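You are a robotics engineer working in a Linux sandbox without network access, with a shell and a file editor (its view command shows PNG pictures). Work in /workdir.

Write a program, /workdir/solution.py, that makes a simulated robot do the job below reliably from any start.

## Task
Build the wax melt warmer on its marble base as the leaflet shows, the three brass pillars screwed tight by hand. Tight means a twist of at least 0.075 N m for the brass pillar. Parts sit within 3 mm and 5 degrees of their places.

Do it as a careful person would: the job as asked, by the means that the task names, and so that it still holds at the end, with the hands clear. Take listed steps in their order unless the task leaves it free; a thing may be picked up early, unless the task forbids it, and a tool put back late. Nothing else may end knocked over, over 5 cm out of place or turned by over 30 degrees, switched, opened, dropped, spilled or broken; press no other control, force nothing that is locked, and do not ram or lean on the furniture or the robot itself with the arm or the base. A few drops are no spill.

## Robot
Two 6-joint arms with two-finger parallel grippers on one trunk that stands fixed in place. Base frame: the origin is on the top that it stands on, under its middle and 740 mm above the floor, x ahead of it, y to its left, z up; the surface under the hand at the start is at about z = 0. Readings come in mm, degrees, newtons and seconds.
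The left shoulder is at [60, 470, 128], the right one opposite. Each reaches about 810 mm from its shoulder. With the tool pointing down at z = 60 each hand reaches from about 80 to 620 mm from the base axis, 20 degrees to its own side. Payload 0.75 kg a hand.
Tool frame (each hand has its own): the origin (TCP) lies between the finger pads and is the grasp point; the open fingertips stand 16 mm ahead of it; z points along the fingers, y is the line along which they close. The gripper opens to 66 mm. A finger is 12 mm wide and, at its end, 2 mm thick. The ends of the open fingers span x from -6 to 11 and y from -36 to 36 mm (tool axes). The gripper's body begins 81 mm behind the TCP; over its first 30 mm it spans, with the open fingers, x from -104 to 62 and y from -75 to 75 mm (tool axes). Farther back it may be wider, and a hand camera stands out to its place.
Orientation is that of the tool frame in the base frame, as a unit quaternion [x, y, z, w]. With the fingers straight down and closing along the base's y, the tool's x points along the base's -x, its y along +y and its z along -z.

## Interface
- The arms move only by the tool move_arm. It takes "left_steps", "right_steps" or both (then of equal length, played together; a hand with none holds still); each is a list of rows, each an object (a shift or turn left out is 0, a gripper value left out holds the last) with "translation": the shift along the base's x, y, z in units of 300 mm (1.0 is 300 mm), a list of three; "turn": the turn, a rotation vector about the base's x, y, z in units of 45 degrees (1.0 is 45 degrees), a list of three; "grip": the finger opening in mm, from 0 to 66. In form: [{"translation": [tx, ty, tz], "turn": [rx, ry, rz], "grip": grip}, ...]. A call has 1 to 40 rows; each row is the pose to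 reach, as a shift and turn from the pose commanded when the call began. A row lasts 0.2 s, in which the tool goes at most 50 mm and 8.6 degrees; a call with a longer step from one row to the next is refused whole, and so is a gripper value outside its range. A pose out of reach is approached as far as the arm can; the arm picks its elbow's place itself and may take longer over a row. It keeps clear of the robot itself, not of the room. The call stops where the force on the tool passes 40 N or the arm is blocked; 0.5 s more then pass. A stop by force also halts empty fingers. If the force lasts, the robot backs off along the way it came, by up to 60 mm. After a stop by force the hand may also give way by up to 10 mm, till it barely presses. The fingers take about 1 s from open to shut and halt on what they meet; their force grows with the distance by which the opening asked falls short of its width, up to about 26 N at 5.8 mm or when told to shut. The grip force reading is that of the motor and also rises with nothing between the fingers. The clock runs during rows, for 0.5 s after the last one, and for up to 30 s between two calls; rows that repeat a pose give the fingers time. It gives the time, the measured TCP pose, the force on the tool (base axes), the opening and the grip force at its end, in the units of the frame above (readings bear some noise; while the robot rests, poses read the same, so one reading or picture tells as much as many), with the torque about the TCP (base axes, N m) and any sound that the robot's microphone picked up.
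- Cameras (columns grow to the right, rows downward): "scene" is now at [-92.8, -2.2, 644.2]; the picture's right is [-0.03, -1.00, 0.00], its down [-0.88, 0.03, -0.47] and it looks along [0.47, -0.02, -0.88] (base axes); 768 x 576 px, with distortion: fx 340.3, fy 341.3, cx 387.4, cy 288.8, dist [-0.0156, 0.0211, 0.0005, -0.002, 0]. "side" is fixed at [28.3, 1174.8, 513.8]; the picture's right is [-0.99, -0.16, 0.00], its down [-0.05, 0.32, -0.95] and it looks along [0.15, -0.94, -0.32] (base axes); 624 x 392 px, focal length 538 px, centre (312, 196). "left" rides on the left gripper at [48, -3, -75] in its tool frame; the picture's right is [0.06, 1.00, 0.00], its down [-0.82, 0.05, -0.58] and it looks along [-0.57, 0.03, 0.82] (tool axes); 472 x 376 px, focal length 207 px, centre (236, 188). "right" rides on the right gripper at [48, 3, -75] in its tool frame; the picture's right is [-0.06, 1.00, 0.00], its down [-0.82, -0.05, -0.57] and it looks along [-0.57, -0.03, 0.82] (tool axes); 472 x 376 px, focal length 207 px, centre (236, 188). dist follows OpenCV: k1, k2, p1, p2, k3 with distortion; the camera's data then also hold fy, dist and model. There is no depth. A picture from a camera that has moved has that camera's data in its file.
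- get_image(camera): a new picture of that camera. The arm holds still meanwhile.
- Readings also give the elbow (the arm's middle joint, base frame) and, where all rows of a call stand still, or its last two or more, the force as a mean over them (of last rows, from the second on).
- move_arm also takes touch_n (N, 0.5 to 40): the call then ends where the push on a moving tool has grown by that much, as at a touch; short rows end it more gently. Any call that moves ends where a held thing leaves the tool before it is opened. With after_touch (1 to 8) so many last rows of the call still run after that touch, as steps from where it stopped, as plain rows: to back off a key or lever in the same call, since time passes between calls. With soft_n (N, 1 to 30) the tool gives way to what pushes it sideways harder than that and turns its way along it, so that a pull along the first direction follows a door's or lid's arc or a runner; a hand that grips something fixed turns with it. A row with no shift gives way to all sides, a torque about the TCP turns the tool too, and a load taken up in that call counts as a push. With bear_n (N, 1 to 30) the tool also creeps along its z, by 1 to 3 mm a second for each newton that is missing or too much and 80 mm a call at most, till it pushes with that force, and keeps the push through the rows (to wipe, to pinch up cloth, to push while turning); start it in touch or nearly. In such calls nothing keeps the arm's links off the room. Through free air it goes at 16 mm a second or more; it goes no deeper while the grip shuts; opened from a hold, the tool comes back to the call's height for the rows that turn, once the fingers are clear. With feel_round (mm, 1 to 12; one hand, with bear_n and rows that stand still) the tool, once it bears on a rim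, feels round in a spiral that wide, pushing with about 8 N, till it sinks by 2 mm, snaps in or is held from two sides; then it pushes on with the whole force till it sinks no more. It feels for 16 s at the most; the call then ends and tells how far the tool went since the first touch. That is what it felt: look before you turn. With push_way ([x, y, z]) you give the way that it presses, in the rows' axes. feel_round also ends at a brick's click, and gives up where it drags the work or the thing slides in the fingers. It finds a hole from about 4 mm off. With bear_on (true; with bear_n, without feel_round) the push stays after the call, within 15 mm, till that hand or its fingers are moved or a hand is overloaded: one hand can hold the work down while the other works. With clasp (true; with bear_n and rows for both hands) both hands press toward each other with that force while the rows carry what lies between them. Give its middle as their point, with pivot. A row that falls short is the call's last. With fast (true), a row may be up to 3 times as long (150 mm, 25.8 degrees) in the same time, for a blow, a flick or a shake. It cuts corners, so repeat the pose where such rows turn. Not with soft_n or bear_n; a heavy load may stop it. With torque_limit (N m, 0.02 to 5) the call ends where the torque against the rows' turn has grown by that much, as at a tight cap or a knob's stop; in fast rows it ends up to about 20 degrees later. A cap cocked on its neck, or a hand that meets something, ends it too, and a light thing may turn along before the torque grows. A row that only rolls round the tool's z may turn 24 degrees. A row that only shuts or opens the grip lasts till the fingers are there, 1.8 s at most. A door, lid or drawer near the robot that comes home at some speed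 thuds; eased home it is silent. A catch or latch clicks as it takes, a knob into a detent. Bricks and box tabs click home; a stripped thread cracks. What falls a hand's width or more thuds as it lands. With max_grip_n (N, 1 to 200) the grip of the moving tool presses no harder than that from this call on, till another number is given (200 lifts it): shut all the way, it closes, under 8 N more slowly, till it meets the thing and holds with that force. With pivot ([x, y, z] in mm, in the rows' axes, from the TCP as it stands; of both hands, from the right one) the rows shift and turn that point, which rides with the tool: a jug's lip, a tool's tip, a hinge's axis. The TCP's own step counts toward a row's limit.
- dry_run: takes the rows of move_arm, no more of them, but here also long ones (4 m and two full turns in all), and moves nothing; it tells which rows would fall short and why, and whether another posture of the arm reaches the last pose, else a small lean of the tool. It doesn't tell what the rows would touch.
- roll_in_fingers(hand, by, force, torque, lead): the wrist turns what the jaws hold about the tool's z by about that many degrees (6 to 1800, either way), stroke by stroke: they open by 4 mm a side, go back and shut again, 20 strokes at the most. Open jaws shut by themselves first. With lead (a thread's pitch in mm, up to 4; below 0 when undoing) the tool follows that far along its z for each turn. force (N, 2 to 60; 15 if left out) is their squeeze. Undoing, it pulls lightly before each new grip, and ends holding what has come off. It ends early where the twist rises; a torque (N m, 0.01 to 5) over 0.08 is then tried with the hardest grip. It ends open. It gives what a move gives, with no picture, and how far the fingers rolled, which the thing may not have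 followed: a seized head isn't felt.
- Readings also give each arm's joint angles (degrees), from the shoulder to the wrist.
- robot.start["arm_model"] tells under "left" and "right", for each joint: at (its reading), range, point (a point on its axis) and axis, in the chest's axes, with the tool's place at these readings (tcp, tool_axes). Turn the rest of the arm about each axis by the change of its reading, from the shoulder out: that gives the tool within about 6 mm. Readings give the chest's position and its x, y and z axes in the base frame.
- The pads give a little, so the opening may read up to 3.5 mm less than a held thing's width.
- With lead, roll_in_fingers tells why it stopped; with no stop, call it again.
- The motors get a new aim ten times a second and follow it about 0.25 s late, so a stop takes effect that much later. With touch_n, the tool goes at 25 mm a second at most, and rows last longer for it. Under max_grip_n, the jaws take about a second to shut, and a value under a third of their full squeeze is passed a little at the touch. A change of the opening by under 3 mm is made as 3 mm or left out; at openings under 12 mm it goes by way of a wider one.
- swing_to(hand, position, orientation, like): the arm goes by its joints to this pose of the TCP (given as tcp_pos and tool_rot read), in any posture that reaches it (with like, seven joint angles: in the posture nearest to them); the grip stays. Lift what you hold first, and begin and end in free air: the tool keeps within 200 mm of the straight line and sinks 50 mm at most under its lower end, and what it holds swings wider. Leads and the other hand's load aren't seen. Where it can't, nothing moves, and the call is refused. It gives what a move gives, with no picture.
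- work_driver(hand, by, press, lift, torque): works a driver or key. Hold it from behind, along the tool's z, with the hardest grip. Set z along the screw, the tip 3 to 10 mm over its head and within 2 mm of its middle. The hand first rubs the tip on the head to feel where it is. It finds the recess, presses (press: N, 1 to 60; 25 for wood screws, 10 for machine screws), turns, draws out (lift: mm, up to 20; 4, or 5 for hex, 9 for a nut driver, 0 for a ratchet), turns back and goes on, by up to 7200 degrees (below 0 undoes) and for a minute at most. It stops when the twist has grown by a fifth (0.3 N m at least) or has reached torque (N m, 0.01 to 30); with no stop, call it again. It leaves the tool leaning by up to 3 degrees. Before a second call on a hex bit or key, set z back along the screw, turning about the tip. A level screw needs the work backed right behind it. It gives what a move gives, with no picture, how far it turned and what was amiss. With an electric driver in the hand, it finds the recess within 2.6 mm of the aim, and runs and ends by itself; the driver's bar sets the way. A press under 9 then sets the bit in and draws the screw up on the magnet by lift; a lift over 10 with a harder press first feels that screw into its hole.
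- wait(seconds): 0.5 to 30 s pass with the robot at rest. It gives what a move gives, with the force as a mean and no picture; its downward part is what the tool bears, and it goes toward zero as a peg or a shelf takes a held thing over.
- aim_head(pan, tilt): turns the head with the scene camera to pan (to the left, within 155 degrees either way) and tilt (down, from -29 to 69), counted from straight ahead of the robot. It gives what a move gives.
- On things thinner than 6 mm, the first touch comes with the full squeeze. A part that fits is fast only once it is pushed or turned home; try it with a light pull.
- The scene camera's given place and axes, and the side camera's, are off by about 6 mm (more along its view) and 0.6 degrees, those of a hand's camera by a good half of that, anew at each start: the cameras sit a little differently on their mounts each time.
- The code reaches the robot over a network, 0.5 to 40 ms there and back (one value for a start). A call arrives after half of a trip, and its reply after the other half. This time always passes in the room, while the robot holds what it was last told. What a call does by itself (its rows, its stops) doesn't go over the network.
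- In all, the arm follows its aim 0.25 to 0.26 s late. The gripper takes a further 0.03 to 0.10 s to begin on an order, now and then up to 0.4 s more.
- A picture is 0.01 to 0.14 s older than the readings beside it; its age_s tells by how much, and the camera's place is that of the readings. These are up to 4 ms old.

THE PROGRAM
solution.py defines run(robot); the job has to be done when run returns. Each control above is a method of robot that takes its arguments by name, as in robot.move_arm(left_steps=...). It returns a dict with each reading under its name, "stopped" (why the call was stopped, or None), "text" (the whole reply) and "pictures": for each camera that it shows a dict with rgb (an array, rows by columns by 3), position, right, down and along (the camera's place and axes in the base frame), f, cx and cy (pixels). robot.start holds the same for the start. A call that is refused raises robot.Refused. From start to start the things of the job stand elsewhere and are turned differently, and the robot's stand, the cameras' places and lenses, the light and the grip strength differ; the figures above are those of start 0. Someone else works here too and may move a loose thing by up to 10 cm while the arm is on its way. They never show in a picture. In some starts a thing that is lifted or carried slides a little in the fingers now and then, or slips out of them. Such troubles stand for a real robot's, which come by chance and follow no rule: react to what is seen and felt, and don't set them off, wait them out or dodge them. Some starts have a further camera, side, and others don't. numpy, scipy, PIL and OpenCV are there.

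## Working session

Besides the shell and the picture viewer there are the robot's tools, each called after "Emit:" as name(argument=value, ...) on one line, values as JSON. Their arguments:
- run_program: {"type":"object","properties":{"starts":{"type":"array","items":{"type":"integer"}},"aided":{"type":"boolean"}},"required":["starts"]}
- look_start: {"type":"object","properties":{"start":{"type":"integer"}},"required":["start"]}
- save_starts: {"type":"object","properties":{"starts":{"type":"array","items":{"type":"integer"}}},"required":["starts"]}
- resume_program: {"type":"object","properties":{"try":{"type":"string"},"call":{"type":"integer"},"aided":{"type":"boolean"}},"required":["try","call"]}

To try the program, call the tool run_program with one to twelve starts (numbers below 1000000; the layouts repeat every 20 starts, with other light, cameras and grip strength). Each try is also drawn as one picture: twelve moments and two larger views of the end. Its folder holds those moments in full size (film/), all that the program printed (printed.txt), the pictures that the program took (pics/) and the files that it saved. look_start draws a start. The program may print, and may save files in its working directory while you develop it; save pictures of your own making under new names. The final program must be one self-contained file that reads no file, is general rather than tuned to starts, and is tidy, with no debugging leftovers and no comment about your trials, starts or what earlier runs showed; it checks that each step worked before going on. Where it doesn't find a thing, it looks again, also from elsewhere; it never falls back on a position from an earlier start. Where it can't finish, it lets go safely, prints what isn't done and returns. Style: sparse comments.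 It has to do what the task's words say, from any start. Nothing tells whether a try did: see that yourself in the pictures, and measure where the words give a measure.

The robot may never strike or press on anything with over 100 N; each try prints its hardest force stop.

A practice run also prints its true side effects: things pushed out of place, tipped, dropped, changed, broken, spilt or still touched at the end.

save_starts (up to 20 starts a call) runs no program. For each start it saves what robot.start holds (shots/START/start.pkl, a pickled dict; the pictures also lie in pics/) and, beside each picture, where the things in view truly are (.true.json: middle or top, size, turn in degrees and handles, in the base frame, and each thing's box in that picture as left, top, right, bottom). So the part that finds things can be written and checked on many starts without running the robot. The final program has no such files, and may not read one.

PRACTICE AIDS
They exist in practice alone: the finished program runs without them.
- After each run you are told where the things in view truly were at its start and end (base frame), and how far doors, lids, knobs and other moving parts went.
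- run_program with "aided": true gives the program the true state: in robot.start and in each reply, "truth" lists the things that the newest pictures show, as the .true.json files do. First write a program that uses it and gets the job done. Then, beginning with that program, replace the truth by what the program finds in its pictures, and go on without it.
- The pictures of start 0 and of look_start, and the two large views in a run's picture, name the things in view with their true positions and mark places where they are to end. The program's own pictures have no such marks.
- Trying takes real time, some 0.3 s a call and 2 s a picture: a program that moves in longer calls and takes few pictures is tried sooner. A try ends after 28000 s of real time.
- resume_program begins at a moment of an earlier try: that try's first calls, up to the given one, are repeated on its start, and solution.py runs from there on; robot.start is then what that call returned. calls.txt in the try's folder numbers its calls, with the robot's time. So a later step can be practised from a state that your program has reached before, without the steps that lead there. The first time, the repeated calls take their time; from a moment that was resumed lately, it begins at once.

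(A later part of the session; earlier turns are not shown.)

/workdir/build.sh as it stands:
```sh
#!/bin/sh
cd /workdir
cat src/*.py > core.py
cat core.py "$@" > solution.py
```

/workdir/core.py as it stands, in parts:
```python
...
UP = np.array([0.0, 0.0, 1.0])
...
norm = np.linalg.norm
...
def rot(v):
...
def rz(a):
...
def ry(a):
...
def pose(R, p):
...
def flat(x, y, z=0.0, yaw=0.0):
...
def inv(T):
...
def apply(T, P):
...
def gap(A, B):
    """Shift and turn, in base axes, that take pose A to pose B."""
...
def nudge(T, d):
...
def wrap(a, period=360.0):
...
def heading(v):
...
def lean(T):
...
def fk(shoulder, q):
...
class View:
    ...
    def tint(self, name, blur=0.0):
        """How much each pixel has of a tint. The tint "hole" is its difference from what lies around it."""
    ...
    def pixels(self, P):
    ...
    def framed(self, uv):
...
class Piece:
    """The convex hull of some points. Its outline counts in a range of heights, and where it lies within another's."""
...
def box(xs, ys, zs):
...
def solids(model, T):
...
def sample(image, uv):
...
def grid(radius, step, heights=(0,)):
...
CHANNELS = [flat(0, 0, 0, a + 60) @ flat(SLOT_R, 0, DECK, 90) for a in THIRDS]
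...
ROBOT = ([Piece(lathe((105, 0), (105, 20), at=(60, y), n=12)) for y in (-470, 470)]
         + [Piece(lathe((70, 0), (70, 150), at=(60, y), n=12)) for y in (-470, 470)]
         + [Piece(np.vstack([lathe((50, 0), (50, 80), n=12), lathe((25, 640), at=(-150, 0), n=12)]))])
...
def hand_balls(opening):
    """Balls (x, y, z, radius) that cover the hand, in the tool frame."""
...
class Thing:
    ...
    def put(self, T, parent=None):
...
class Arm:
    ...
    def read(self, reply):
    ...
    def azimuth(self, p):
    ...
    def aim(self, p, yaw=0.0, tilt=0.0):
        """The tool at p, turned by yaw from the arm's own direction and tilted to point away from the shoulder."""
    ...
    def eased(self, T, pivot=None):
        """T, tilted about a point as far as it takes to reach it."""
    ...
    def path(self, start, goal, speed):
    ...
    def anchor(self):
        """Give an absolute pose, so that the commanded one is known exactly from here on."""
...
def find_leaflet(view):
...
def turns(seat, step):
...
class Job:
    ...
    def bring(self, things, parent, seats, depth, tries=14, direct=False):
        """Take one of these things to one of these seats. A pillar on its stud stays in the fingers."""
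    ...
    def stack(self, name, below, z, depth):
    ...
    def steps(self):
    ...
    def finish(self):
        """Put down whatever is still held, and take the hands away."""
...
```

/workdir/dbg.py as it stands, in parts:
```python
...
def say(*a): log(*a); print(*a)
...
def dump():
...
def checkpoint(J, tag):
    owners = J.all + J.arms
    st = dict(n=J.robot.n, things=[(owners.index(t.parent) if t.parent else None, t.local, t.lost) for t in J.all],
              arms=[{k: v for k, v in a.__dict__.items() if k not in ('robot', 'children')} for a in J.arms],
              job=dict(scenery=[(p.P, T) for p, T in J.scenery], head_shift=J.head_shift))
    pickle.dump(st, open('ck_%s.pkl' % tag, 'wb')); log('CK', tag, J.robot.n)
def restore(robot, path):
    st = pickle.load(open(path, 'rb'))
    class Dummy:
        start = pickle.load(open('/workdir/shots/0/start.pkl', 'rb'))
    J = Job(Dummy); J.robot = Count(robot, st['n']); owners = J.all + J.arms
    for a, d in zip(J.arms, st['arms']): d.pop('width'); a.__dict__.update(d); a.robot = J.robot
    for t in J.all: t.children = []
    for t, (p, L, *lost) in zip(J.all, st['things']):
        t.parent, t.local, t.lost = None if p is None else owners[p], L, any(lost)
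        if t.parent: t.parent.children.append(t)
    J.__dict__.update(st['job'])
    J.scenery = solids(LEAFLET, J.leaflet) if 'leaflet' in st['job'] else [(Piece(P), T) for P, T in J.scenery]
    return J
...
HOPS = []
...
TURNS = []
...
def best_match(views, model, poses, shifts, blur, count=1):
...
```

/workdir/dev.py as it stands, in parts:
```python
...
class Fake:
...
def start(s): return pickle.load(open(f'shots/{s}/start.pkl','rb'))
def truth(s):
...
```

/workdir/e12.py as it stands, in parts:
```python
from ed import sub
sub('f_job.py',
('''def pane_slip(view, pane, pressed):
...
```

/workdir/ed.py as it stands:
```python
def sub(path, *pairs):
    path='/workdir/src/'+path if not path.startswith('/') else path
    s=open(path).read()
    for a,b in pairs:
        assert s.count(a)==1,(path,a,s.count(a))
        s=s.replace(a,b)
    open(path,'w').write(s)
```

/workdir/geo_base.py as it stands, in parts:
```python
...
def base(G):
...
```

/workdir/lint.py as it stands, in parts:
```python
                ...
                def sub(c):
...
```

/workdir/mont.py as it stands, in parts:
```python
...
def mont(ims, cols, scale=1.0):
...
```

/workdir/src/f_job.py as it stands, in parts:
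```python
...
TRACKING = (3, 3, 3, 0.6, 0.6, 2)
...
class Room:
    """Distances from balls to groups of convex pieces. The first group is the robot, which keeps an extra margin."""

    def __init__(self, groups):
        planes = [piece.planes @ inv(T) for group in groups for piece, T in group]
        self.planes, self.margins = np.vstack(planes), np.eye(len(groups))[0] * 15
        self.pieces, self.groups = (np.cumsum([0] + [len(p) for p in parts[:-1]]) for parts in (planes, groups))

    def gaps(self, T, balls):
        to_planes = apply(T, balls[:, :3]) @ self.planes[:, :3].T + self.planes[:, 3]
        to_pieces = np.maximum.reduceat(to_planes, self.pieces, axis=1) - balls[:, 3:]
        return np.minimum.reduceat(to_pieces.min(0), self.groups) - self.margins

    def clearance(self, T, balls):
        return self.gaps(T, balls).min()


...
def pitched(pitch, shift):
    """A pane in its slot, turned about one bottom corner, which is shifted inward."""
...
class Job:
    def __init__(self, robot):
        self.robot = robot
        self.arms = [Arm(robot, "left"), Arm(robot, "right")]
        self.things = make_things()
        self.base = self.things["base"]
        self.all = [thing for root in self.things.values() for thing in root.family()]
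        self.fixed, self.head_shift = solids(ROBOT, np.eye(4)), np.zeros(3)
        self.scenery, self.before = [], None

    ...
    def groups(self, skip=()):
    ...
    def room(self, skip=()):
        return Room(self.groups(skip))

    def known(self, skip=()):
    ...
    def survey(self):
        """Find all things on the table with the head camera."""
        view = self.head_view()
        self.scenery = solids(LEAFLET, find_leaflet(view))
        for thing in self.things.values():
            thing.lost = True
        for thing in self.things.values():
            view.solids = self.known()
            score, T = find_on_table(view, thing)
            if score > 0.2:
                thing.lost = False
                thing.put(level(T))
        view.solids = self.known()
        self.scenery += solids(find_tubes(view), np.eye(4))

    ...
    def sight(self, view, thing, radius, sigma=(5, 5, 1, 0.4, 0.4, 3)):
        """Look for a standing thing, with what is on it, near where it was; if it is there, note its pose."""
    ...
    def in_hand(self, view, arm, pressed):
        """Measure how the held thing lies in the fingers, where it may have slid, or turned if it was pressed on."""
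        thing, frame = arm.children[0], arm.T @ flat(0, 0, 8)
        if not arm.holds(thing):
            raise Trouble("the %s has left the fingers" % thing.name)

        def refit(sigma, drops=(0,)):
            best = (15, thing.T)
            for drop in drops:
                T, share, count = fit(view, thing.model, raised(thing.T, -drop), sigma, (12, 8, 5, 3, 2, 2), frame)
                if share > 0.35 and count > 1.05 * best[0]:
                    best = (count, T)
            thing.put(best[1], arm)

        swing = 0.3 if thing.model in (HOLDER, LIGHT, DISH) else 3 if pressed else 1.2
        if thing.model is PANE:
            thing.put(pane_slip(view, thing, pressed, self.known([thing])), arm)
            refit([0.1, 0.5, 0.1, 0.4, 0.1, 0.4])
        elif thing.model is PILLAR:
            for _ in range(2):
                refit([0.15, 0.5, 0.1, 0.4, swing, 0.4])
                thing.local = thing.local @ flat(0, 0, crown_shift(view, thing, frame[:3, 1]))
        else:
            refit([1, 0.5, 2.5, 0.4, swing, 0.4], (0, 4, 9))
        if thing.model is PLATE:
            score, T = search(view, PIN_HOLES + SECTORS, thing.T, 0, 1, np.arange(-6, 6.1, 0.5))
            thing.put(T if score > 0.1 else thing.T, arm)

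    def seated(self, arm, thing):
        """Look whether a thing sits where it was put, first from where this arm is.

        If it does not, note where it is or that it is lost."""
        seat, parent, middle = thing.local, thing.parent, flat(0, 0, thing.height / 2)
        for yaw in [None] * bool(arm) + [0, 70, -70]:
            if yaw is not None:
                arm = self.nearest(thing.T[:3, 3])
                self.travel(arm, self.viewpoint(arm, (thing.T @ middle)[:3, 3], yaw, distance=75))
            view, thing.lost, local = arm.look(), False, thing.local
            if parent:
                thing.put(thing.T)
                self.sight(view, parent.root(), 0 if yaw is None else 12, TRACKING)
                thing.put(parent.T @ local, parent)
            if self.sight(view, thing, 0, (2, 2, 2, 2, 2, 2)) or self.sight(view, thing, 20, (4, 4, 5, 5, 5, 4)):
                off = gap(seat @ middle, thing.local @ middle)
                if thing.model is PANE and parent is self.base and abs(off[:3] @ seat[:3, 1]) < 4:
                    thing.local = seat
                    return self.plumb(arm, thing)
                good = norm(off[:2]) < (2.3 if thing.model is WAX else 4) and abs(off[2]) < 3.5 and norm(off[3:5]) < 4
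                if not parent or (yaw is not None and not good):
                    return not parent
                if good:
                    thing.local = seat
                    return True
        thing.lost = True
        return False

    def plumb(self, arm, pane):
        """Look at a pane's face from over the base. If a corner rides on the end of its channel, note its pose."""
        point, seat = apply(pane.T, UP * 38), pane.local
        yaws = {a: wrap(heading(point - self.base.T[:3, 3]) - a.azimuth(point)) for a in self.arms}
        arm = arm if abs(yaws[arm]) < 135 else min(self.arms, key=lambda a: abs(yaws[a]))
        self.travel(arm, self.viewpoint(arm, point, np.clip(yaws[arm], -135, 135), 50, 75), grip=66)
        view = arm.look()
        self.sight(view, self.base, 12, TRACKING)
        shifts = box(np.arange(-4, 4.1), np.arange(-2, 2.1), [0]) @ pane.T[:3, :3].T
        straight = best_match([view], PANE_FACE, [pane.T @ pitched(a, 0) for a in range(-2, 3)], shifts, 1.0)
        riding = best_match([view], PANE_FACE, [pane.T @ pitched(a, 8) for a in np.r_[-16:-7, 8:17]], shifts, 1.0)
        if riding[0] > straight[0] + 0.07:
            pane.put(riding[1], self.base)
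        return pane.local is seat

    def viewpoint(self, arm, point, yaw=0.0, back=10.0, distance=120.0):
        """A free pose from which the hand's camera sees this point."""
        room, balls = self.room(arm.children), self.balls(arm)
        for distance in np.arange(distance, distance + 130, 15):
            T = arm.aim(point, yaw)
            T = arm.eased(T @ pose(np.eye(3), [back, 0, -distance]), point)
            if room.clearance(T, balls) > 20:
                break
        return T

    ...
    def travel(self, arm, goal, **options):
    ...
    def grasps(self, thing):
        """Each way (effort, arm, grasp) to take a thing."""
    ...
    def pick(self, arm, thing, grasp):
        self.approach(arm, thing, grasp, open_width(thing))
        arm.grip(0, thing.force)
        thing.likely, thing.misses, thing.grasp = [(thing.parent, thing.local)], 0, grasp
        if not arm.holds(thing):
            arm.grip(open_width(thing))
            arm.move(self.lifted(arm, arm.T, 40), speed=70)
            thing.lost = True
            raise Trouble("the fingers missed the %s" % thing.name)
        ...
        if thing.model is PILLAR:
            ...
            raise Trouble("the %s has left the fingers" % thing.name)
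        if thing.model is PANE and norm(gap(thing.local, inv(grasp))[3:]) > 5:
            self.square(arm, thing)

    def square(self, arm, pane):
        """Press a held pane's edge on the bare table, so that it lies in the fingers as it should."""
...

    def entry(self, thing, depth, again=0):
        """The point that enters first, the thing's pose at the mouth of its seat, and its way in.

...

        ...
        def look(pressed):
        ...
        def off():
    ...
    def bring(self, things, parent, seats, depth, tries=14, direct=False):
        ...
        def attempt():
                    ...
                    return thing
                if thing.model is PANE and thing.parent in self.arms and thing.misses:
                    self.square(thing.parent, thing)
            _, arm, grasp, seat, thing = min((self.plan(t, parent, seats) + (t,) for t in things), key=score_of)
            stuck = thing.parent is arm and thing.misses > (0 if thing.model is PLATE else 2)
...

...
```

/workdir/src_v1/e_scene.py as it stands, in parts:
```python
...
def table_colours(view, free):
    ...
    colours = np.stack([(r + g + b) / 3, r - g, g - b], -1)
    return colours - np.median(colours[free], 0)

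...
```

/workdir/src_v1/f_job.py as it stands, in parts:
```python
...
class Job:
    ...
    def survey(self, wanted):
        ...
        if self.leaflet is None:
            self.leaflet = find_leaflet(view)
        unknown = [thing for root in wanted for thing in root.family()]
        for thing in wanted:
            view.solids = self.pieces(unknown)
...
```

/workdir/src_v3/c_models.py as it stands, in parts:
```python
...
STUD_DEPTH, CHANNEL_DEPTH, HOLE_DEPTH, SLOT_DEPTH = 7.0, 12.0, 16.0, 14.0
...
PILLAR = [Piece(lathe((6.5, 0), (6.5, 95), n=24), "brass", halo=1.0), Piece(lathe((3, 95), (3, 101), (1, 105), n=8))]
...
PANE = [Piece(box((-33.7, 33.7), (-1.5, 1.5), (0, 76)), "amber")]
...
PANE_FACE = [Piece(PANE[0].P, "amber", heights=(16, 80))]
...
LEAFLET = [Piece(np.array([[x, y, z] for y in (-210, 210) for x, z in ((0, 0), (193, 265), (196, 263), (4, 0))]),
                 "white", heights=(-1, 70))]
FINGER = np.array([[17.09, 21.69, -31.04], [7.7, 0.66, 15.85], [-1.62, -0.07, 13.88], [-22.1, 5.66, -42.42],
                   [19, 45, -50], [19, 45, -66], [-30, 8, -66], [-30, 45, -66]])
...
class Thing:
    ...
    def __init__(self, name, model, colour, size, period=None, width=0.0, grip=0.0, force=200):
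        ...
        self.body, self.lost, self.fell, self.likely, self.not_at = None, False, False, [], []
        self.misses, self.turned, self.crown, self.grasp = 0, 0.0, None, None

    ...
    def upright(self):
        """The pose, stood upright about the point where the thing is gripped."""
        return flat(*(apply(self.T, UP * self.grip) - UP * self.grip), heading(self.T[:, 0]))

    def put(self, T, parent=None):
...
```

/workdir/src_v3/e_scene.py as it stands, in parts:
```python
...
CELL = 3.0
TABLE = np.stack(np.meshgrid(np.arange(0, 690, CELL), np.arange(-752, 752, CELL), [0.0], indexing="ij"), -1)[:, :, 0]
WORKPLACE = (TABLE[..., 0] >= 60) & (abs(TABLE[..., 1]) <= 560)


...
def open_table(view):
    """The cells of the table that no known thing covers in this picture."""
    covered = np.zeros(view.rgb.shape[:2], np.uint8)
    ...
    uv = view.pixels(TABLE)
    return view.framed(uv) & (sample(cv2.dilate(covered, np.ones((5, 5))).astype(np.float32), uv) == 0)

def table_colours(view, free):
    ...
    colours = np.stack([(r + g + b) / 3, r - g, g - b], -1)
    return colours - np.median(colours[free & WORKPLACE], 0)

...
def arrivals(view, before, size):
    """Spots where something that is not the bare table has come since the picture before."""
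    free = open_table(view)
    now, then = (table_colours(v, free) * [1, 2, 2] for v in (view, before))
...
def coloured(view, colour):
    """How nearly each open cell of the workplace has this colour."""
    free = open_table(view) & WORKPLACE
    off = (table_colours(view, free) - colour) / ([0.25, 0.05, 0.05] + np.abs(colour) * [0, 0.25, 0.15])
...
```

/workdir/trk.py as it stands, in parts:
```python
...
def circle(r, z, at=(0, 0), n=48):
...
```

```bash
cd /workdir && python3 - <<'E'
from ed import sub
sub('c_models.py',
('''        """The pose, stood upright about the point where the thing is gripped."""
        return flat(*(apply(self.T, UP * self.grip) - UP * self.grip), heading(self.T[:, 0]))
''','''        """The pose, stood upright about the point where the thing is gripped. A pane keeps its pitch."""
        R = rz(heading(self.T[:, 0])) @ ry(-np.degrees(np.arcsin(self.T[2, 0])) if self.model is PANE else 0)
        return pose(R, apply(self.T, UP * self.grip) - R[:, 2] * self.grip)
'''),
('self.misses, self.turned, self.crown, self.grasp = 0, 0.0, None, None','self.misses, self.turned, self.crown = 0, 0.0, None'))
s=open('src/f_job.py').read()
i=s.index('    def plumb('); j=s.index('    def viewpoint(')
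s=s[:i]+'''    def slotted(self, arm, pane):
        """Look at a pane's face, whether it stands in its slot or rides on the slot's end. Else it is lost."""
        rack, seat, point = pane.parent, pane.local, apply(pane.T, UP * 38)
        depth = CHANNEL_DEPTH if rack is self.base else SLOT_DEPTH
        leans = [pose(rot([a, 0, 0]), [0, 0, 0]) for a in (-5, -2.5, 0, 2.5, 5)]
        rides = [T @ pitched(side * a, 68.1 - depth / np.tan(np.radians(a)))
                 for T in leans for side in (1, -1) for a in np.arange(10.5, 20, 0.5)]
        outward = heading(pane.T[:3, 1] * np.copysign(1, (point - rack.T[:3, 3]) @ pane.T[:3, 1]))
        for aside in (0, 45, -45):
            yaws = {a: wrap(outward + aside - a.azimuth(point)) for a in self.arms}
            arm = arm if arm and abs(yaws[arm]) < 135 else min(self.arms, key=lambda a: abs(yaws[a]))
            self.travel(arm, self.viewpoint(arm, point, np.clip(yaws[arm], -135, 135), 50, 75), grip=66)
            view = arm.look()
            self.sight(view, rack, 12, TRACKING)
            straight, riding = (best_match([view], PANE_FACE, [pane.T @ T for T in poses], grid(2, 0.7), 1.0)
                                for poses in (leans, rides))
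            pane.lost = max(straight[0], riding[0]) < 0.42
            if not pane.lost:
                pane.local = seat if straight[0] > riding[0] - 0.05 else inv(rack.T) @ riding[1]
                return pane.local is seat
        return False

'''+s[j:]
i=s.index('    def square('); j=s.index('    def entry(')
s=s[:i]+s[j:]
open('src/f_job.py','w').write(s)
sub('f_job.py',
('''            refit([0.1, 0.5, 0.1, 0.4, 0.1, 0.4])
''',''),
('''        seat, parent, middle = thing.local, thing.parent, flat(0, 0, thing.height / 2)
''','''        if thing.model is PANE:
            return self.slotted(arm, thing)
        seat, parent, middle = thing.local, thing.parent, flat(0, 0, thing.height / 2)
'''),
('''                if thing.model is PANE and parent is self.base and abs(off[:3] @ seat[:3, 1]) < 4:
                    thing.local = seat
                    return self.plumb(arm, thing)
''',''),
('thing.likely, thing.misses, thing.grasp = [(thing.parent, thing.local)], 0, grasp','thing.likely, thing.misses = [(thing.parent, thing.local)], 0'),
('''        if thing.model is PILLAR:
            thing.crown = arm''','''        if thing.model is PANE:  # the flat pads square it
            thing.local = nudge(inv(grasp), gap(inv(grasp), thing.local) * [1, 0, 1, 0, 1, 0])
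        if thing.model is PILLAR:
            thing.crown = arm'''),
('''        if thing.model is PANE and norm(gap(thing.local, inv(grasp))[3:]) > 5:
            self.square(arm, thing)
''',''),
('''                if thing.model is PANE and thing.parent in self.arms and thing.misses:
                    self.square(thing.parent, thing)
''',''))
E
sed -i "/^trace(Job, 'square'/d" dbg.py; ./build.sh dbg.py; python3 lint.py | grep -v "unused local\|in top"; grep -n "free_spots\|def find" src/f_job.py; sed -n 560,600p runs/041_start5/calls.txt | cut -c1-100
```

```text
stored never loaded set()
self loads never stored set()
max line 120
147:    def find(self, thing):
563:        return [(None, turns(spot, 30), 2) for spot in self.free_spots(thing, 360)]
565:    def free_spots(self, thing, step=30):
629:        spots, best = self.free_spots(thing), (np.inf, None, None, None)
560 1370.7 s move_arm
561 1371.4 s move_arm
562 1373.6 s move_arm
563 1378.7 s move_arm
564 1378.7 s get_image
565 1381.4 s move_arm
566 1381.5 s get_image
567 1383.8 s move_arm
568 1385.1 s move_arm
569 1390.3 s move_arm
570 1391.7 s move_arm
571 1394.0 s move_arm
572 1394.1 s get_image
573 1397.2 s move_arm
574 1397.3 s get_image
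575 1400.4 s move_arm
576 1400.4 s get_image
577 1405.3 s move_arm
578 1406.7 s move_arm
579 1407.6 s move_arm
580 1408.4 s move_arm
581 1410.5 s move_arm
582 1415.0 s move_arm
583 1415.0 s get_image
584 1417.5 s move_arm
585 1417.5 s get_image
586 1419.6 s move_arm
587 1424.8 s move_arm
588 1426.6 s move_arm
589 1428.7 s move_arm
590 1428.8 s get_image
591 1436.6 s move_arm
592 1436.6 s get_image
593 1444.3 s move_arm
594 1444.3 s get_image
595 1448.5 s move_arm
596 1449.6 s move_arm
597 1450.4 s move_arm
598 1452.5 s move_arm
599 1458.5 s move_arm
600 1461.8 s move_arm
```

```bash
cd /workdir && cat > xpane.py <<'E'

def run(robot):
    J = restore(robot, '/workdir/runs/041_start5/ck_6.pkl')
    for a in J.arms: a.read(robot.start); a.adrift, a.parked = True, False
    J.arms[0].parked = True; J.arms[0].anchor()
    seat = min(CHANNELS, key=lambda s: norm((J.base.T @ s)[:2, 3] - [291, -11]))
    pane = min((t for t in J.all if t.model is PANE), key=lambda t: t.T[0, 3])
    pane.put(J.base.T @ seat, J.base); pane.lost, pane.likely = True, [(J.base, seat)]
    try:
        J.bring([pane], J.base, turns(seat, 180), CHANNEL_DEPTH)
        for name, step in J.steps()[7:9]: step()
    except Failure as e: say('FAILURE', e)
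    finally:
        try: J.finish()
        finally: print(' '.join(HOPS), TURNS); dump()
E
./build.sh dbg.py xpane.py
```

```text
(no output)
```

Emit:
resume_program(try="041_start5", call=657)

```text
start 5: the program ran to its end; ended at 1782 s after 66 calls; force stops 2, the hardest at 57 N; side effects: none; picture: runs/042_start5/film.png
truly, at the start (base frame, mm): marble warmer base middle [280.0, 33.0, 15.0], turned -88.0 degrees; teal tealight holder middle [244.0, 417.0, 13.0], turned 80.0 degrees; red night light middle [506.0, 315.0, 11.0], turned -78.0 degrees; amber pane middle [230.0, 172.0, 48.0], turned -79.0 degrees; amber pane middle [279.0, 181.0, 48.0], turned -79.0 degrees; amber pane middle [328.0, 191.0, 48.0], turned -79.0 degrees; black top plate middle [306.0, -227.0, 9.0], turned 107.0 degrees; white melt dish middle [444.0, -222.0, 11.0], turned 105.0 degrees; purple wax melt middle [415.0, 212.0, 10.0], turned -27.0 degrees; brass pillar middle [341.0, -93.0, 59.0], turned -88.0 degrees; brass pillar middle [391.0, -92.0, 59.0], turned -88.0 degrees; brass pillar middle [441.0, -90.0, 59.0], turned -88.0 degrees; pillar block middle [391.0, -92.0, 11.0], turned -88.0 degrees; pane stand middle [279.0, 181.0, 12.0], turned -79.0 degrees; warmer leaflet middle [597.0, 3.0, 133.0], turned -91.0 degrees; medium mould tube middle [323.0, -380.0, 40.0], turned -90.0 degrees
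truly, at the end (base frame, mm): marble warmer base middle [274.0, 24.0, 15.0], turned -94.0 degrees; teal tealight holder middle [275.0, 23.0, 31.0], turned -136.0 degrees; red night light middle [275.0, 23.0, 48.0], turned 94.0 degrees; amber pane middle [292.0, -12.0, 56.0], turned -154.0 degrees; amber pane middle [296.0, 56.0, 56.0], turned -34.0 degrees; amber pane middle [236.0, 26.0, 56.0], turned -94.0 degrees; black top plate middle [306.0, -227.0, 9.0], turned 107.0 degrees; white melt dish middle [444.0, -222.0, 11.0], turned 105.0 degrees; purple wax melt middle [415.0, 212.0, 10.0], turned -27.0 degrees; brass pillar middle [250.0, 74.0, 71.0], turned -68.0 degrees; brass pillar middle [330.0, 20.0, 71.0], turned -73.0 degrees; brass pillar middle [243.0, -23.0, 71.0], turned -59.0 degrees; medium mould tube middle [323.0, -380.0, 40.0], turned -90.0 degrees; red mould foot middle [323.0, -470.0, 10.0], turned -90.0 degrees; wide mould tube middle [228.0, -380.0, 31.0], turned -90.0 degrees; yellow mould foot middle [228.0, -470.0, 10.0], turned -90.0 degrees
  FOUND amber pane [280.2 -24.5  26.5] marble base
  TROUBLE t1771 c551 f27 None 66.1 [292.   21.1 130.9]
0.13 0.62 pan 0.62 0.29 pan 0.60 0.34 pan 0.65 0.33 []
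```

```bash
cd /workdir && grep -v "^left\|^right\|^chest\|^head\|^time\|^stops\|^      " runs/041_start5/log.txt | cut -c1-200 | sed -n 1,60p; ls runs/041_start5/pics | grep scene.png
```

```text
[array([-0.9,  0.5, -0.2,  2.6, -1.8,  1. ]), array([ 0.4,  0.3,  0.2, -1.9, -1.2, -0.1])] [ 6.  -3.7  0. ] []
CK 1 30
  TROUBLE t101 c33 f25 the teal holder is not where it was 66.1 [245.4 410.3  67.8]
  FOUND teal holder [265.8 496.9   0. ] None
 pick t117 c43 f29 l teal holder tilt 0 open 45.1 [ 0.1  0.   1.  -0.  -0.  -0.2]
DROP holder [373. 337. 112.] to go 320 tilt 0
  SOUND t123 c45 f29 {'heard': 'thud'}
  TROUBLE t133 c49 f29 the teal holder has left the fingers 0.0 [288.5  26.4  74.3]
  EXAM 0 holder 0.42 [372. 337.  11.] tilt 0 [(array([-6., -0.,  2.]), 0)]
  FOUND teal holder [372.3 337.    0. ] None
 pick t179 c65 f32 l teal holder tilt 0 open 44.8 [-0.3 -0.  -0.5  0.  -0.  -0. ]
DROP holder [364. 136. 141.] to go 136 tilt 43
  SOUND t188 c68 f32 {'heard': 'thud'}
  TROUBLE t195 c72 f32 the teal holder has left the fingers 0.0 [286.8  24.9  72.6]
  EXAM 1 holder 0.02 [526. 727.  22.] tilt 90 [(array([-161., -606.,   -9.]), 0)]
  TROUBLE t232 c82 f32 stopped in row 22 (left hand): the force on the tool passed its limit at 50 N (the readings are from after the 65.8 [592.1 487.3 140.8]
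stopped in row 22 (left hand): the force on the tool passed its limit at 50 N (the readings are from after the stop); the commanded pose is now the measured one
  EXAM 2 holder 0.39 [371. 120.  11.] tilt 0 [(array([-6.,  1.,  2.]), 0)]
  FOUND teal holder [371.3 119.8   0. ] None
 pick t287 c101 f35 l teal holder tilt 0 open 45.1 [ 1.9 -0.   0.1  0.1  0.1 -0. ]
 place t306 c109 f43 teal holder
 seated True teal holder 0.91 [-0.1 -0.1 -0.4 -0.  -0.5  0. ]
CK 2 112
 pick t329 c121 f48 l night light tilt 0 open 36.8 [ 1.3  0.   0.2 -0.1  0.2  0.3]
DROP light [338.  44.  91.] to go 49 tilt 40
  TROUBLE t352 c129 f48 the night light has left the fingers 0.0 [289.6  30.2  91. ]
  EXAM 3 light 0.03 [529. 717.  18.] tilt 90 [(array([-132., -681.,  -12.]), 180)]
  EXAM 4 light 0.04 [527. 701.   7.] tilt 180 [(array([-130., -665.,   -1.]), 180)]
  TROUBLE t419 c146 f48 stopped in row 20 (left hand): the force on the tool passed its limit at 57 N (the readings are from after the 65.8 [616.2 540.7 162. ]
stopped in row 20 (left hand): the force on the tool passed its limit at 57 N (the readings are from after the stop); the commanded pose is now the measured one
  EXAM 5 light 0.34 [404.  35.   6.] tilt 180 [(array([-7.,  1., -0.]), 180)]
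  RIGHT 206 l tilts 40 50
  RIGHT 194 l tilts 40 50
  EXAM 6 light 0.30 [440. -10.  18.] tilt 90 [(array([-6.,  2.,  1.]), 90)]
  RIGHT 101 r tilts 14 50
  RIGHT 66 r tilts 14 50
  EXAM 7 light 0.28 [163.  -1.   8.] tilt 0 [(array([-5.,  3.,  3.]), 0)]
  FOUND night light [162.9  -0.8   0. ] None
 pick t606 c205 f51 l night light tilt 8 open 37.1 [-0.7  0.  -0.9  0.  -0.1  0.4]
DROP light [246.  -2. 108.] to go 44 tilt 46
  TROUBLE t622 c212 f51 the night light has left the fingers 0.0 [282.7  30.6  91.6]
  EXAM 8 light 0.03 [527. 720.  21.] tilt 90 [(array([-309., -972.,   -2.]), 90)]
  EXAM 9 light 0.04 [516. 702.   7.] tilt 180 [(array([-298., -954.,   12.]), 90)]
  EXAM 10 light 0.28 [ 226. -256.   20.] tilt 90 [(array([-8.,  4., -1.]), 90)]
  RIGHT 45 r tilts 29 50
  RIGHT 37 r tilts 29 50
  EXAM 11 light 0.28 [160.   4.   8.] tilt 0 [(array([-5.,  2.,  3.]), 0)]
  FOUND night light [160.    4.2   0. ] None
 pick t811 c263 f54 l night light tilt 8 open 37.1 [-1.9  0.  -1.5 -0.1 -0.3  0.1]
 place t826 c272 f62 night light
 seated True night light 0.97 [-0.5  0.2  0.5  0.9  1.4 -0. ]
CK 3 275
 pick t849 c283 f67 r brass pillar tilt 15 open 12.9 [-0.3  0.5 -1.1 -0.4 -0.2  0.2]
 place t862 c291 f76 brass pillar
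   twist t894 c305 f80 l tilt 0 0.05 by 299  12.9
   twist t911 c315 f81 l tilt 0 0.05 by 299  12.9
   twist t923 c323 f82 l tilt 0 0.05 by 299  12.9
   twist t934 c330 f83 l tilt 0 0.05 by 190 STOP 12.9
   twist t944 c338 f84 l tilt 0 0.14 by 30  12.9
   twist t950 c344 f85 l tilt 0 0.09 by 11 STOP 12.9
000_scene.png
006_scene.png
041_scene.png
042_scene.png
047_scene.png
067_scene.png
095_scene.png
108_scene.png
140_scene.png
160_scene.png
180_scene.png
203_scene.png
225_scene.png
251_scene.png
288_scene.png
```

```bash
cd /workdir && python3 - <<'E'
from ed import sub
sub('e_scene.py',
('''TABLE = np.stack(np.meshgrid(np.arange(0, 690, CELL), np.arange(-752, 752, CELL), [0.0], indexing="ij"), -1)[:, :, 0]
WORKPLACE = (TABLE[..., 0] >= 60) & (abs(TABLE[..., 1]) <= 560)
''','''TABLE = np.stack(np.meshgrid(np.arange(30, 690, CELL), np.arange(-590, 590, CELL), [0.0], indexing="ij"), -1)[:, :, 0]
WORKPLACE = (TABLE[..., 0] >= 60) & (abs(TABLE[..., 1]) <= 560)
'''),
('"""The cells of the table that no known thing covers in this picture."""','"""The cells of the workplace that no known thing covers in this picture."""'),
('return view.framed(uv) & (sample(','return WORKPLACE & view.framed(uv) & (sample('),
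('colours[free & WORKPLACE]','colours[free]'),
('free = open_table(view) & WORKPLACE','free = open_table(view)'))
E
grep -n "def arrivals" -A7 src/e_scene.py
```

```text
41:def arrivals(view, before, size):
42-    """Spots where something that is not the bare table has come since the picture before."""
43-    free = open_table(view)
44-    now, then = (table_colours(v, free) * [1, 2, 2] for v in (view, before))
45-    change = np.minimum(norm(now - then, axis=-1), norm(now, axis=-1))
46-    return [spot for strength, spot in blobs(np.clip(change / 0.2 - 0.3, 0, 1), size) if strength > 0.1]
47-
48-
```

```bash
cd /workdir && python3 - <<'E'
from ed import sub
sub('e_scene.py',
('change = np.minimum(norm(now - then, axis=-1), norm(now, axis=-1))','change = np.minimum(norm(now - then, axis=-1), norm(now, axis=-1)) * WORKPLACE'))
E
./build.sh dbg.py; cat > t76.py <<'E'
from dev import *
from PIL import Image
def pic(f):
    p=json.load(open(f)); p['rgb']=np.array(Image.open(f[:-4]+'png').convert('RGB')); return View(p)
for d in sorted(glob.glob('runs/041_*')+glob.glob('runs/038_*')):
    fs=sorted(glob.glob(d+'/pics/*scene.json'))[2:]; V=[pic(f) for f in fs]; out=[]
    for a,b in zip(V,V[1:]):
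        b.solids=solids(ROBOT,np.eye(4)); out.append(' '.join('%d,%d'%tuple(s[:2]) for s in arrivals(b,a,20)))
    print(d,' | '.join(out))
E
python3 t76.py
```

```text
runs/038_start10 378,277 | 357,61 321,55 372,280 | 171,-56 321,55 360,64 | 306,16 363,295 165,-74 | 171,25 309,13 363,301 | 333,52 153,31 360,292 | 411,37 | 168,-95 | 285,-35 159,-92 369,298 | 153,-107 300,-32 351,28 291,55 | 174,103 153,-107 | 174,-89 159,100 | 402,-83 306,-83 330,283 351,253 | 273,-119 396,-80 381,-128 288,-74 | 396,-86 288,-89 111,-194 204,-242 | 411,130 438,106 405,-38 369,-44 | 429,-20 396,-29 |  | 618,-536 687,-524 | 618,-536 507,-440 549,-533 567,-479 |  |  |  |  |  |  |  |  | 
runs/038_start4  | 453,160 408,355 | 150,-8 420,181 | 420,79 162,1 | 156,-8 414,82 | 432,88 165,1 | 183,274 126,367 | 387,115 | 192,-5 390,112 | 471,-92 378,-89 402,253 318,262 | 510,85 369,25 387,-17 471,52
runs/038_start5 357,211 | 315,325 | 315,292 312,175 | 291,34 372,211 | 420,97 | 399,67 | 450,-5 | 165,-119 | 471,-101 417,-104 525,-107 249,205 | 264,-62 366,-158 390,-101 270,-143 | 387,-107 300,-53 336,-110 240,-233 | 387,88 300,70 405,-56 348,-68 | 432,-152 387,-140 | 405,37 351,37 387,-125 | 378,136 | 414,40 378,37 354,148 | 201,-122 414,40 378,37
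runs/038_start6  | 315,226 207,385 | 393,133 360,130 291,238 324,238 | 171,118 363,130 | 381,136 144,121 | 417,226 219,466 | 450,-47 | 405,-116 | 393,91 | 168,118 393,91 | 282,-20 378,-17 330,-17 366,358 | 474,124 333,49 417,58 366,178 | 327,82 441,139 243,-194 153,-149 | 462,49 498,199 381,193 510,148 | 528,-140 687,202 636,298 633,-44 | 489,181 435,166 | 423,343 402,472 | 168,-119 423,340 | 261,25 174,-122 | 165,-128 273,13 | 168,82 171,-131
runs/038_start7  | 339,202
runs/038_start9  | 240,-11 177,79 | 162,124 216,4 | 165,88 | 330,37 141,88 | 162,121 327,25 | 393,37 141,118 | 198,238 | 309,100 189,253 | 159,82 327,88 | 315,-107 408,-116 402,241 312,235 | 405,-101 381,61 435,-50 432,-14
runs/041_start2 363,106 | 399,-83 366,-80 363,88 | 198,-38 366,-83 | 291,-29 309,103 183,-29 | 156,-119 300,-35 309,106 | 381,-59 135,-104 165,-116 | 399,55 | 153,-119 372,58 | 162,-98 | 222,7 162,-98 | 159,1 222,16 | 162,-95 150,10 | 258,133 342,115 393,-191 249,91 | 273,-257 360,-302 300,-212 354,-218 | 483,-29 378,-38 447,-161 375,-137 | 498,-230 459,-209 | 486,-74 435,-68 498,-197 447,-194 | 495,-23 | 156,-83 495,-29 | 156,-29 | 183,-17
runs/041_start5 357,211 | 276,523 | 381,349 276,532 | 384,115 339,232 285,220 237,205 | 372,223 357,193 | 291,34 357,148 | 402,34 | 312,193 | 450,-14 | 162,-2 | 231,-266 156,10 | 159,4 252,-260
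runs/041_start7  | 360,277 399,256 | 153,121 408,253 357,247 348,214 | 177,106 | 381,13 135,115 | 435,-14 | 267,-89 423,-5 | 303,-50 | 351,-203 315,-41 | 489,-161 405,-134 279,250 273,205 | 201,37 201,-56 285,-32 258,-59 | 288,7 138,10 207,79 219,-5 | 483,76 504,34 375,-71 459,-71 | 294,-110 | 153,28 | 177,4 | 486,40 438,37 159,28 | 426,184 | 519,-26 | 144,25 528,-23 483,-23 | 150,-47 132,31 | 156,19
runs/041_start9  | 384,28 192,73 | 159,-11 381,16 | 165,7
```

```bash
cd /workdir && python3 - <<'E'
from dev import *
import collections
D=collections.defaultdict(list)
for s in range(20):
    for t in truth(s): D[t['name']].append(t['centre']+[t.get('turn',0) or 0])
for k,v in D.items():
    v=np.array(v); print(k,len(v),v.min(0)[:3],v.max(0)[:3], 'rmax %d'%norm(v[:,:2],axis=1).max())
E
python3 - <<'E'
import sys; sys.path.insert(0,'/workdir')
import os; os.chdir('/workdir')
from dev import *
ims=[]
for s in (0,5,9,12):
    v=View(start(s)['pictures']['scene']); import glob
from PIL import Image
for d in ('037_start55','037_start60','037_start62','037_start65'):
    f=sorted(glob.glob('runs/%s/pics/*scene.json'%d))[2]; p=json.load(open(f)); p['rgb']=np.array(Image.open(f[:-4]+'png').convert('RGB')); v=View(p)
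    G=np.stack(np.meshgrid(np.arange(850,-50,-2.),np.arange(900,-900,-2.),[0.],indexing='ij'),-1)[:,:,0]
    uv=v.pixels(G).astype(np.float32); im=cv2.remap(v.rgb[...,::-1].copy(),uv[...,0],uv[...,1],cv2.INTER_LINEAR)
    cv2.rectangle(im,((900-560)//2,(850-690)//2),((900+560)//2,(850-60)//2),(0,0,255),1); cv2.circle(im,(450,425),370,(255,0,0),1)
    ims.append(im)
cv2.imwrite('v/a.png',mont(ims,2,1))
E
```

```text
marble warmer base 20 [280. -73.  15.] [416. 127.  15.] rmax 416
teal tealight holder 20 [124.  15.  13.] [582. 436.  13.] rmax 700
red night light 20 [119. -81.  11.] [575. 457.  11.] rmax 686
amber pane 60 [207.  90.  48.] [468. 331.  48.] rmax 540
black top plate 20 [ 121. -355.    9.] [402.  -5.   9.] rmax 459
white melt dish 20 [ 236. -343.   11.] [615. 114.  11.] rmax 667
purple wax melt 20 [301. 162.  10.] [513. 465.  10.] rmax 647
brass pillar 60 [ 171. -214.   59.] [484.   8.  59.] rmax 529
pane stand 20 [257.  99.  12.] [418. 321.  12.] rmax 498
warmer leaflet 8 [578.  -6. 133.] [637. 127. 133.] rmax 641
pillar block 16 [ 285. -159.   11.] [435.   1.  11.] rmax 454
medium mould tube 18 [ 323. -480.   40.] [ 373. -280.   40.] rmax 607
wide mould tube 12 [ 228. -480.   31.] [ 278. -280.   31.] rmax 554
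slim mould tube 6 [ 418. -480.   50.] [ 468. -330.   50.] rmax 670
```

View /workdir/v/a.png

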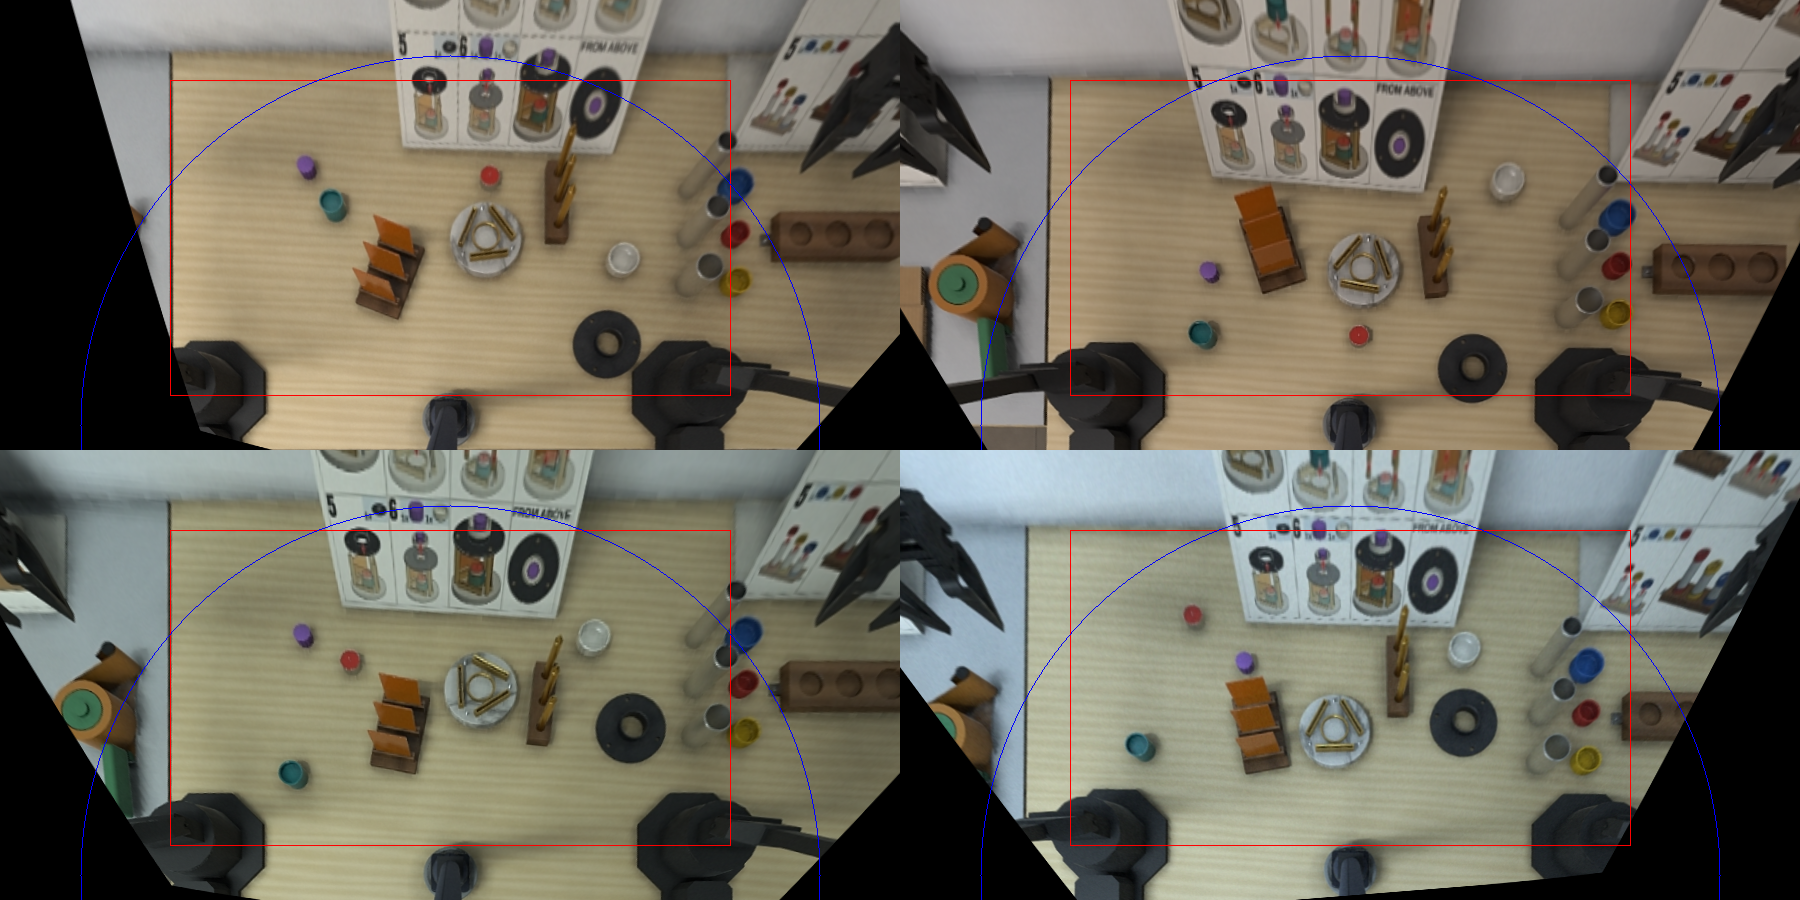

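```bash
cd /workdir && cat > t77.py <<'E'
from dev import *
from PIL import Image
seen=set()
for d in sorted(glob.glob('runs/037_*')+glob.glob('runs/030_*')+glob.glob('runs/029_*')):
    n=int(d.split('start')[1])%20
    if n in seen: continue
    seen.add(n)
    f=sorted(glob.glob(d+'/pics/*scene.json'))[2]; p=json.load(open(f)); p['rgb']=np.array(Image.open(f[:-4]+'png').convert('RGB')); v=View(p)
    T=find_leaflet(v); xs=np.arange(640,820,2.); o=[]
    for y in (470,520,-330):
        s=sample(v.tint('brass'),v.pixels(np.c_[xs,np.full(len(xs),y),0*xs])); o.append(xs[2+np.argmax(s[:-4]-s[4:])])
    print(n,T[:2,3],'%.0f'%heading(T[:,0]),o,np.median(o)-T[0,3])
M=pickle.load(open('runs/041_start5/moves.pkl','rb'))
for m in M:
    if int(m['t']) in (232,419):
        sh=np.array([60,470,128.]); T=fk(sh,m['q']+m['offset']); B=hand_balls(66); W=apply(T,B[:,:3]); k=(W[:,0]+B[:,3]).argmax(); print(m['t'],T[:3,3],W[k],B[k],m['force'])
E
python3 t77.py
```

```text
10 [492.02 129.05] 0 [np.float64(702.0), np.float64(704.0), np.float64(700.0)] 209.97713800105072
11 [526.81  26.75] -0 [np.float64(716.0), np.float64(716.0), np.float64(724.0)] 189.18877828800044
13 [478.9   -1.35] 1 [np.float64(660.0), np.float64(660.0), np.float64(668.0)] 181.09867159221665
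14 [503.93  -2.2 ] 2 [np.float64(696.0), np.float64(696.0), np.float64(700.0)] 192.06576381431478
15 [ 548.32 -112.42] -1 [np.float64(744.0), np.float64(746.0), np.float64(760.0)] 197.68279869290745
16 [535.56  67.87] 1 [np.float64(726.0), np.float64(728.0), np.float64(734.0)] 192.44106366428116
17 [490.68  12.22] 1 [np.float64(692.0), np.float64(696.0), np.float64(700.0)] 205.32321160351046
19 [490.35 119.7 ] 3 [np.float64(704.0), np.float64(704.0), np.float64(706.0)] 213.65282098165812
0 [486.55  69.6 ] -4 [np.float64(708.0), np.float64(708.0), np.float64(700.0)] 221.44600606411285
1 [556.49 120.79] -1 [np.float64(768.0), np.float64(768.0), np.float64(748.0)] 211.51274116601064
2 [506.62   2.16] -3 [np.float64(720.0), np.float64(720.0), np.float64(732.0)] 213.38031859129933
3 [513.01  22.27] 1 [np.float64(706.0), np.float64(708.0), np.float64(708.0)] 194.99462111625905
4 [545.61  87.57] -0 [np.float64(744.0), np.float64(746.0), np.float64(744.0)] 198.39223821783048
5 [508.9   -7.56] -1 [np.float64(706.0), np.float64(708.0), np.float64(700.0)] 197.09846720908627
6 [530.68 117.86] 7 [np.float64(748.0), np.float64(750.0), np.float64(756.0)] 219.31643890031955
7 [538.69  84.75] 2 [np.float64(740.0), np.float64(742.0), np.float64(740.0)] 201.30537744409082
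8 [479.17  59.81] -0 [np.float64(694.0), np.float64(696.0), np.float64(694.0)] 214.8259267955409
9 [517.73  -6.47] 10 [np.float64(750.0), np.float64(748.0), np.float64(750.0)] 232.27171975514727
12 [566.65 101.02] -1 [np.float64(762.0), np.float64(762.0), np.float64(766.0)] 195.346673518202
18 [528.65  38.31] -0 [np.float64(732.0), np.float64(730.0), np.float64(738.0)] 203.34654044944295
232.1 [592.07 487.32 140.81] [679.49 461.79 248.74] [ -88.   10. -110.   19.] [-6.5, -0.3, -3.2]
419.9 [616.24 540.66 161.98] [682.14 488.   275.24] [ -88.   10. -110.   19.] [-11.5, -2.5, -3.3]
```

```bash
cd /workdir && python3 - <<'E'
from ed import sub
sub('c_models.py',
('''FINGER = np.array(''','''WALL = [Piece(box((0, 200), (-1500, 1500), (0, 900)))]
FINGER = np.array('''))
sub('f_job.py',
('The first group is the robot, which keeps an extra margin.','The first group keeps an extra margin.'),
('self.scenery, self.before = [], None','self.scenery, self.wall, self.before = [], 0.0, None'),
('''        return Room(self.groups(skip))
''','''        robot, *others = self.groups(skip)
        return Room([robot + solids(WALL, flat(self.wall, 0))] + others)
'''),
('''        self.scenery = solids(LEAFLET, find_leaflet(view))
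''','''        leaflet = find_leaflet(view)
        self.scenery, self.wall = solids(LEAFLET, leaflet), apply(leaflet, LEAFLET[0].P)[:, 0].max()
'''),
('''            T = arm.aim(point, yaw)
            T = arm.eased(T @ pose(np.eye(3), [back, 0, -distance]), point)
''','''            T = arm.eased(arm.aim(point, yaw) @ flat(back, 0, -distance), point)
            T[0, 3] -= max(0, apply(T, UP * -110)[0] + 145 - self.wall)  # room for the hand to turn
'''))
E
sed -i "s/job=dict(scenery=/job=dict(wall=J.wall, scenery=/; s/    J.__dict__.update(st\['job'\])/    J.wall = 700.; J.__dict__.update(st['job'])/" dbg.py
./build.sh dbg.py; cat > t78.py <<'E'
from dev import *
from PIL import Image
seen=set()
for d in sorted(glob.glob('runs/037_*')+glob.glob('runs/030_*')+glob.glob('runs/029_*')):
    n=int(d.split('start')[1])%20
    if n in seen: continue
    seen.add(n)
    f=sorted(glob.glob(d+'/pics/*scene.json'))[2]; p=json.load(open(f)); p['rgb']=np.array(Image.open(f[:-4]+'png').convert('RGB'))
    J=Job(Fake(start(0))); v=View(p); J.head_view=lambda: v; J.survey(); out=[]; w=J.wall
    for nme in ('holder','light','dish','wax'):
        th=J.things[nme]
        if th.T[0,3]<w-230: continue
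        r=[]
        for J.wall in (w,2000):
            e,a,g=min(J.grasps(th),key=score_of); r.append('%d %s t%d'%(e,a.side[0],lean(g)) if e<1e9 else 'none')
        out.append('%s %d %s'%(nme,w-th.T[0,3],r))
    print(n,'%d'%w,out)
E
python3 t78.py
```

```text
10 688 ["dish 213 ['0 r t0', '0 r t0']"]
11 723 ["holder 174 ['0 l t0', '0 l t0']"]
13 677 []
14 705 []
15 749 []
16 734 []
17 689 []
19 697 ["dish 165 ['0 r t0', '0 r t0']"]
0 697 ["dish 218 ['0 r t0', '0 r t0']"]
1 757 []
2 712 []
3 711 []
4 742 ["wax 227 ['0 l t0', '0 l t0']"]
5 708 ["light 193 ['0 l t0', '0 l t0']"]
6 749 ["dish 185 ['15 r t7', '15 r t7']"]
7 742 ["light 172 ['3 l t0', '3 l t0']"]
8 676 ["dish 195 ['1 r t0', '1 r t0']"]
9 745 ["dish 214 ['0 r t0', '0 r t0']"]
12 766 []
18 725 ["dish 119 ['12 r t7', '12 r t7']"]
```

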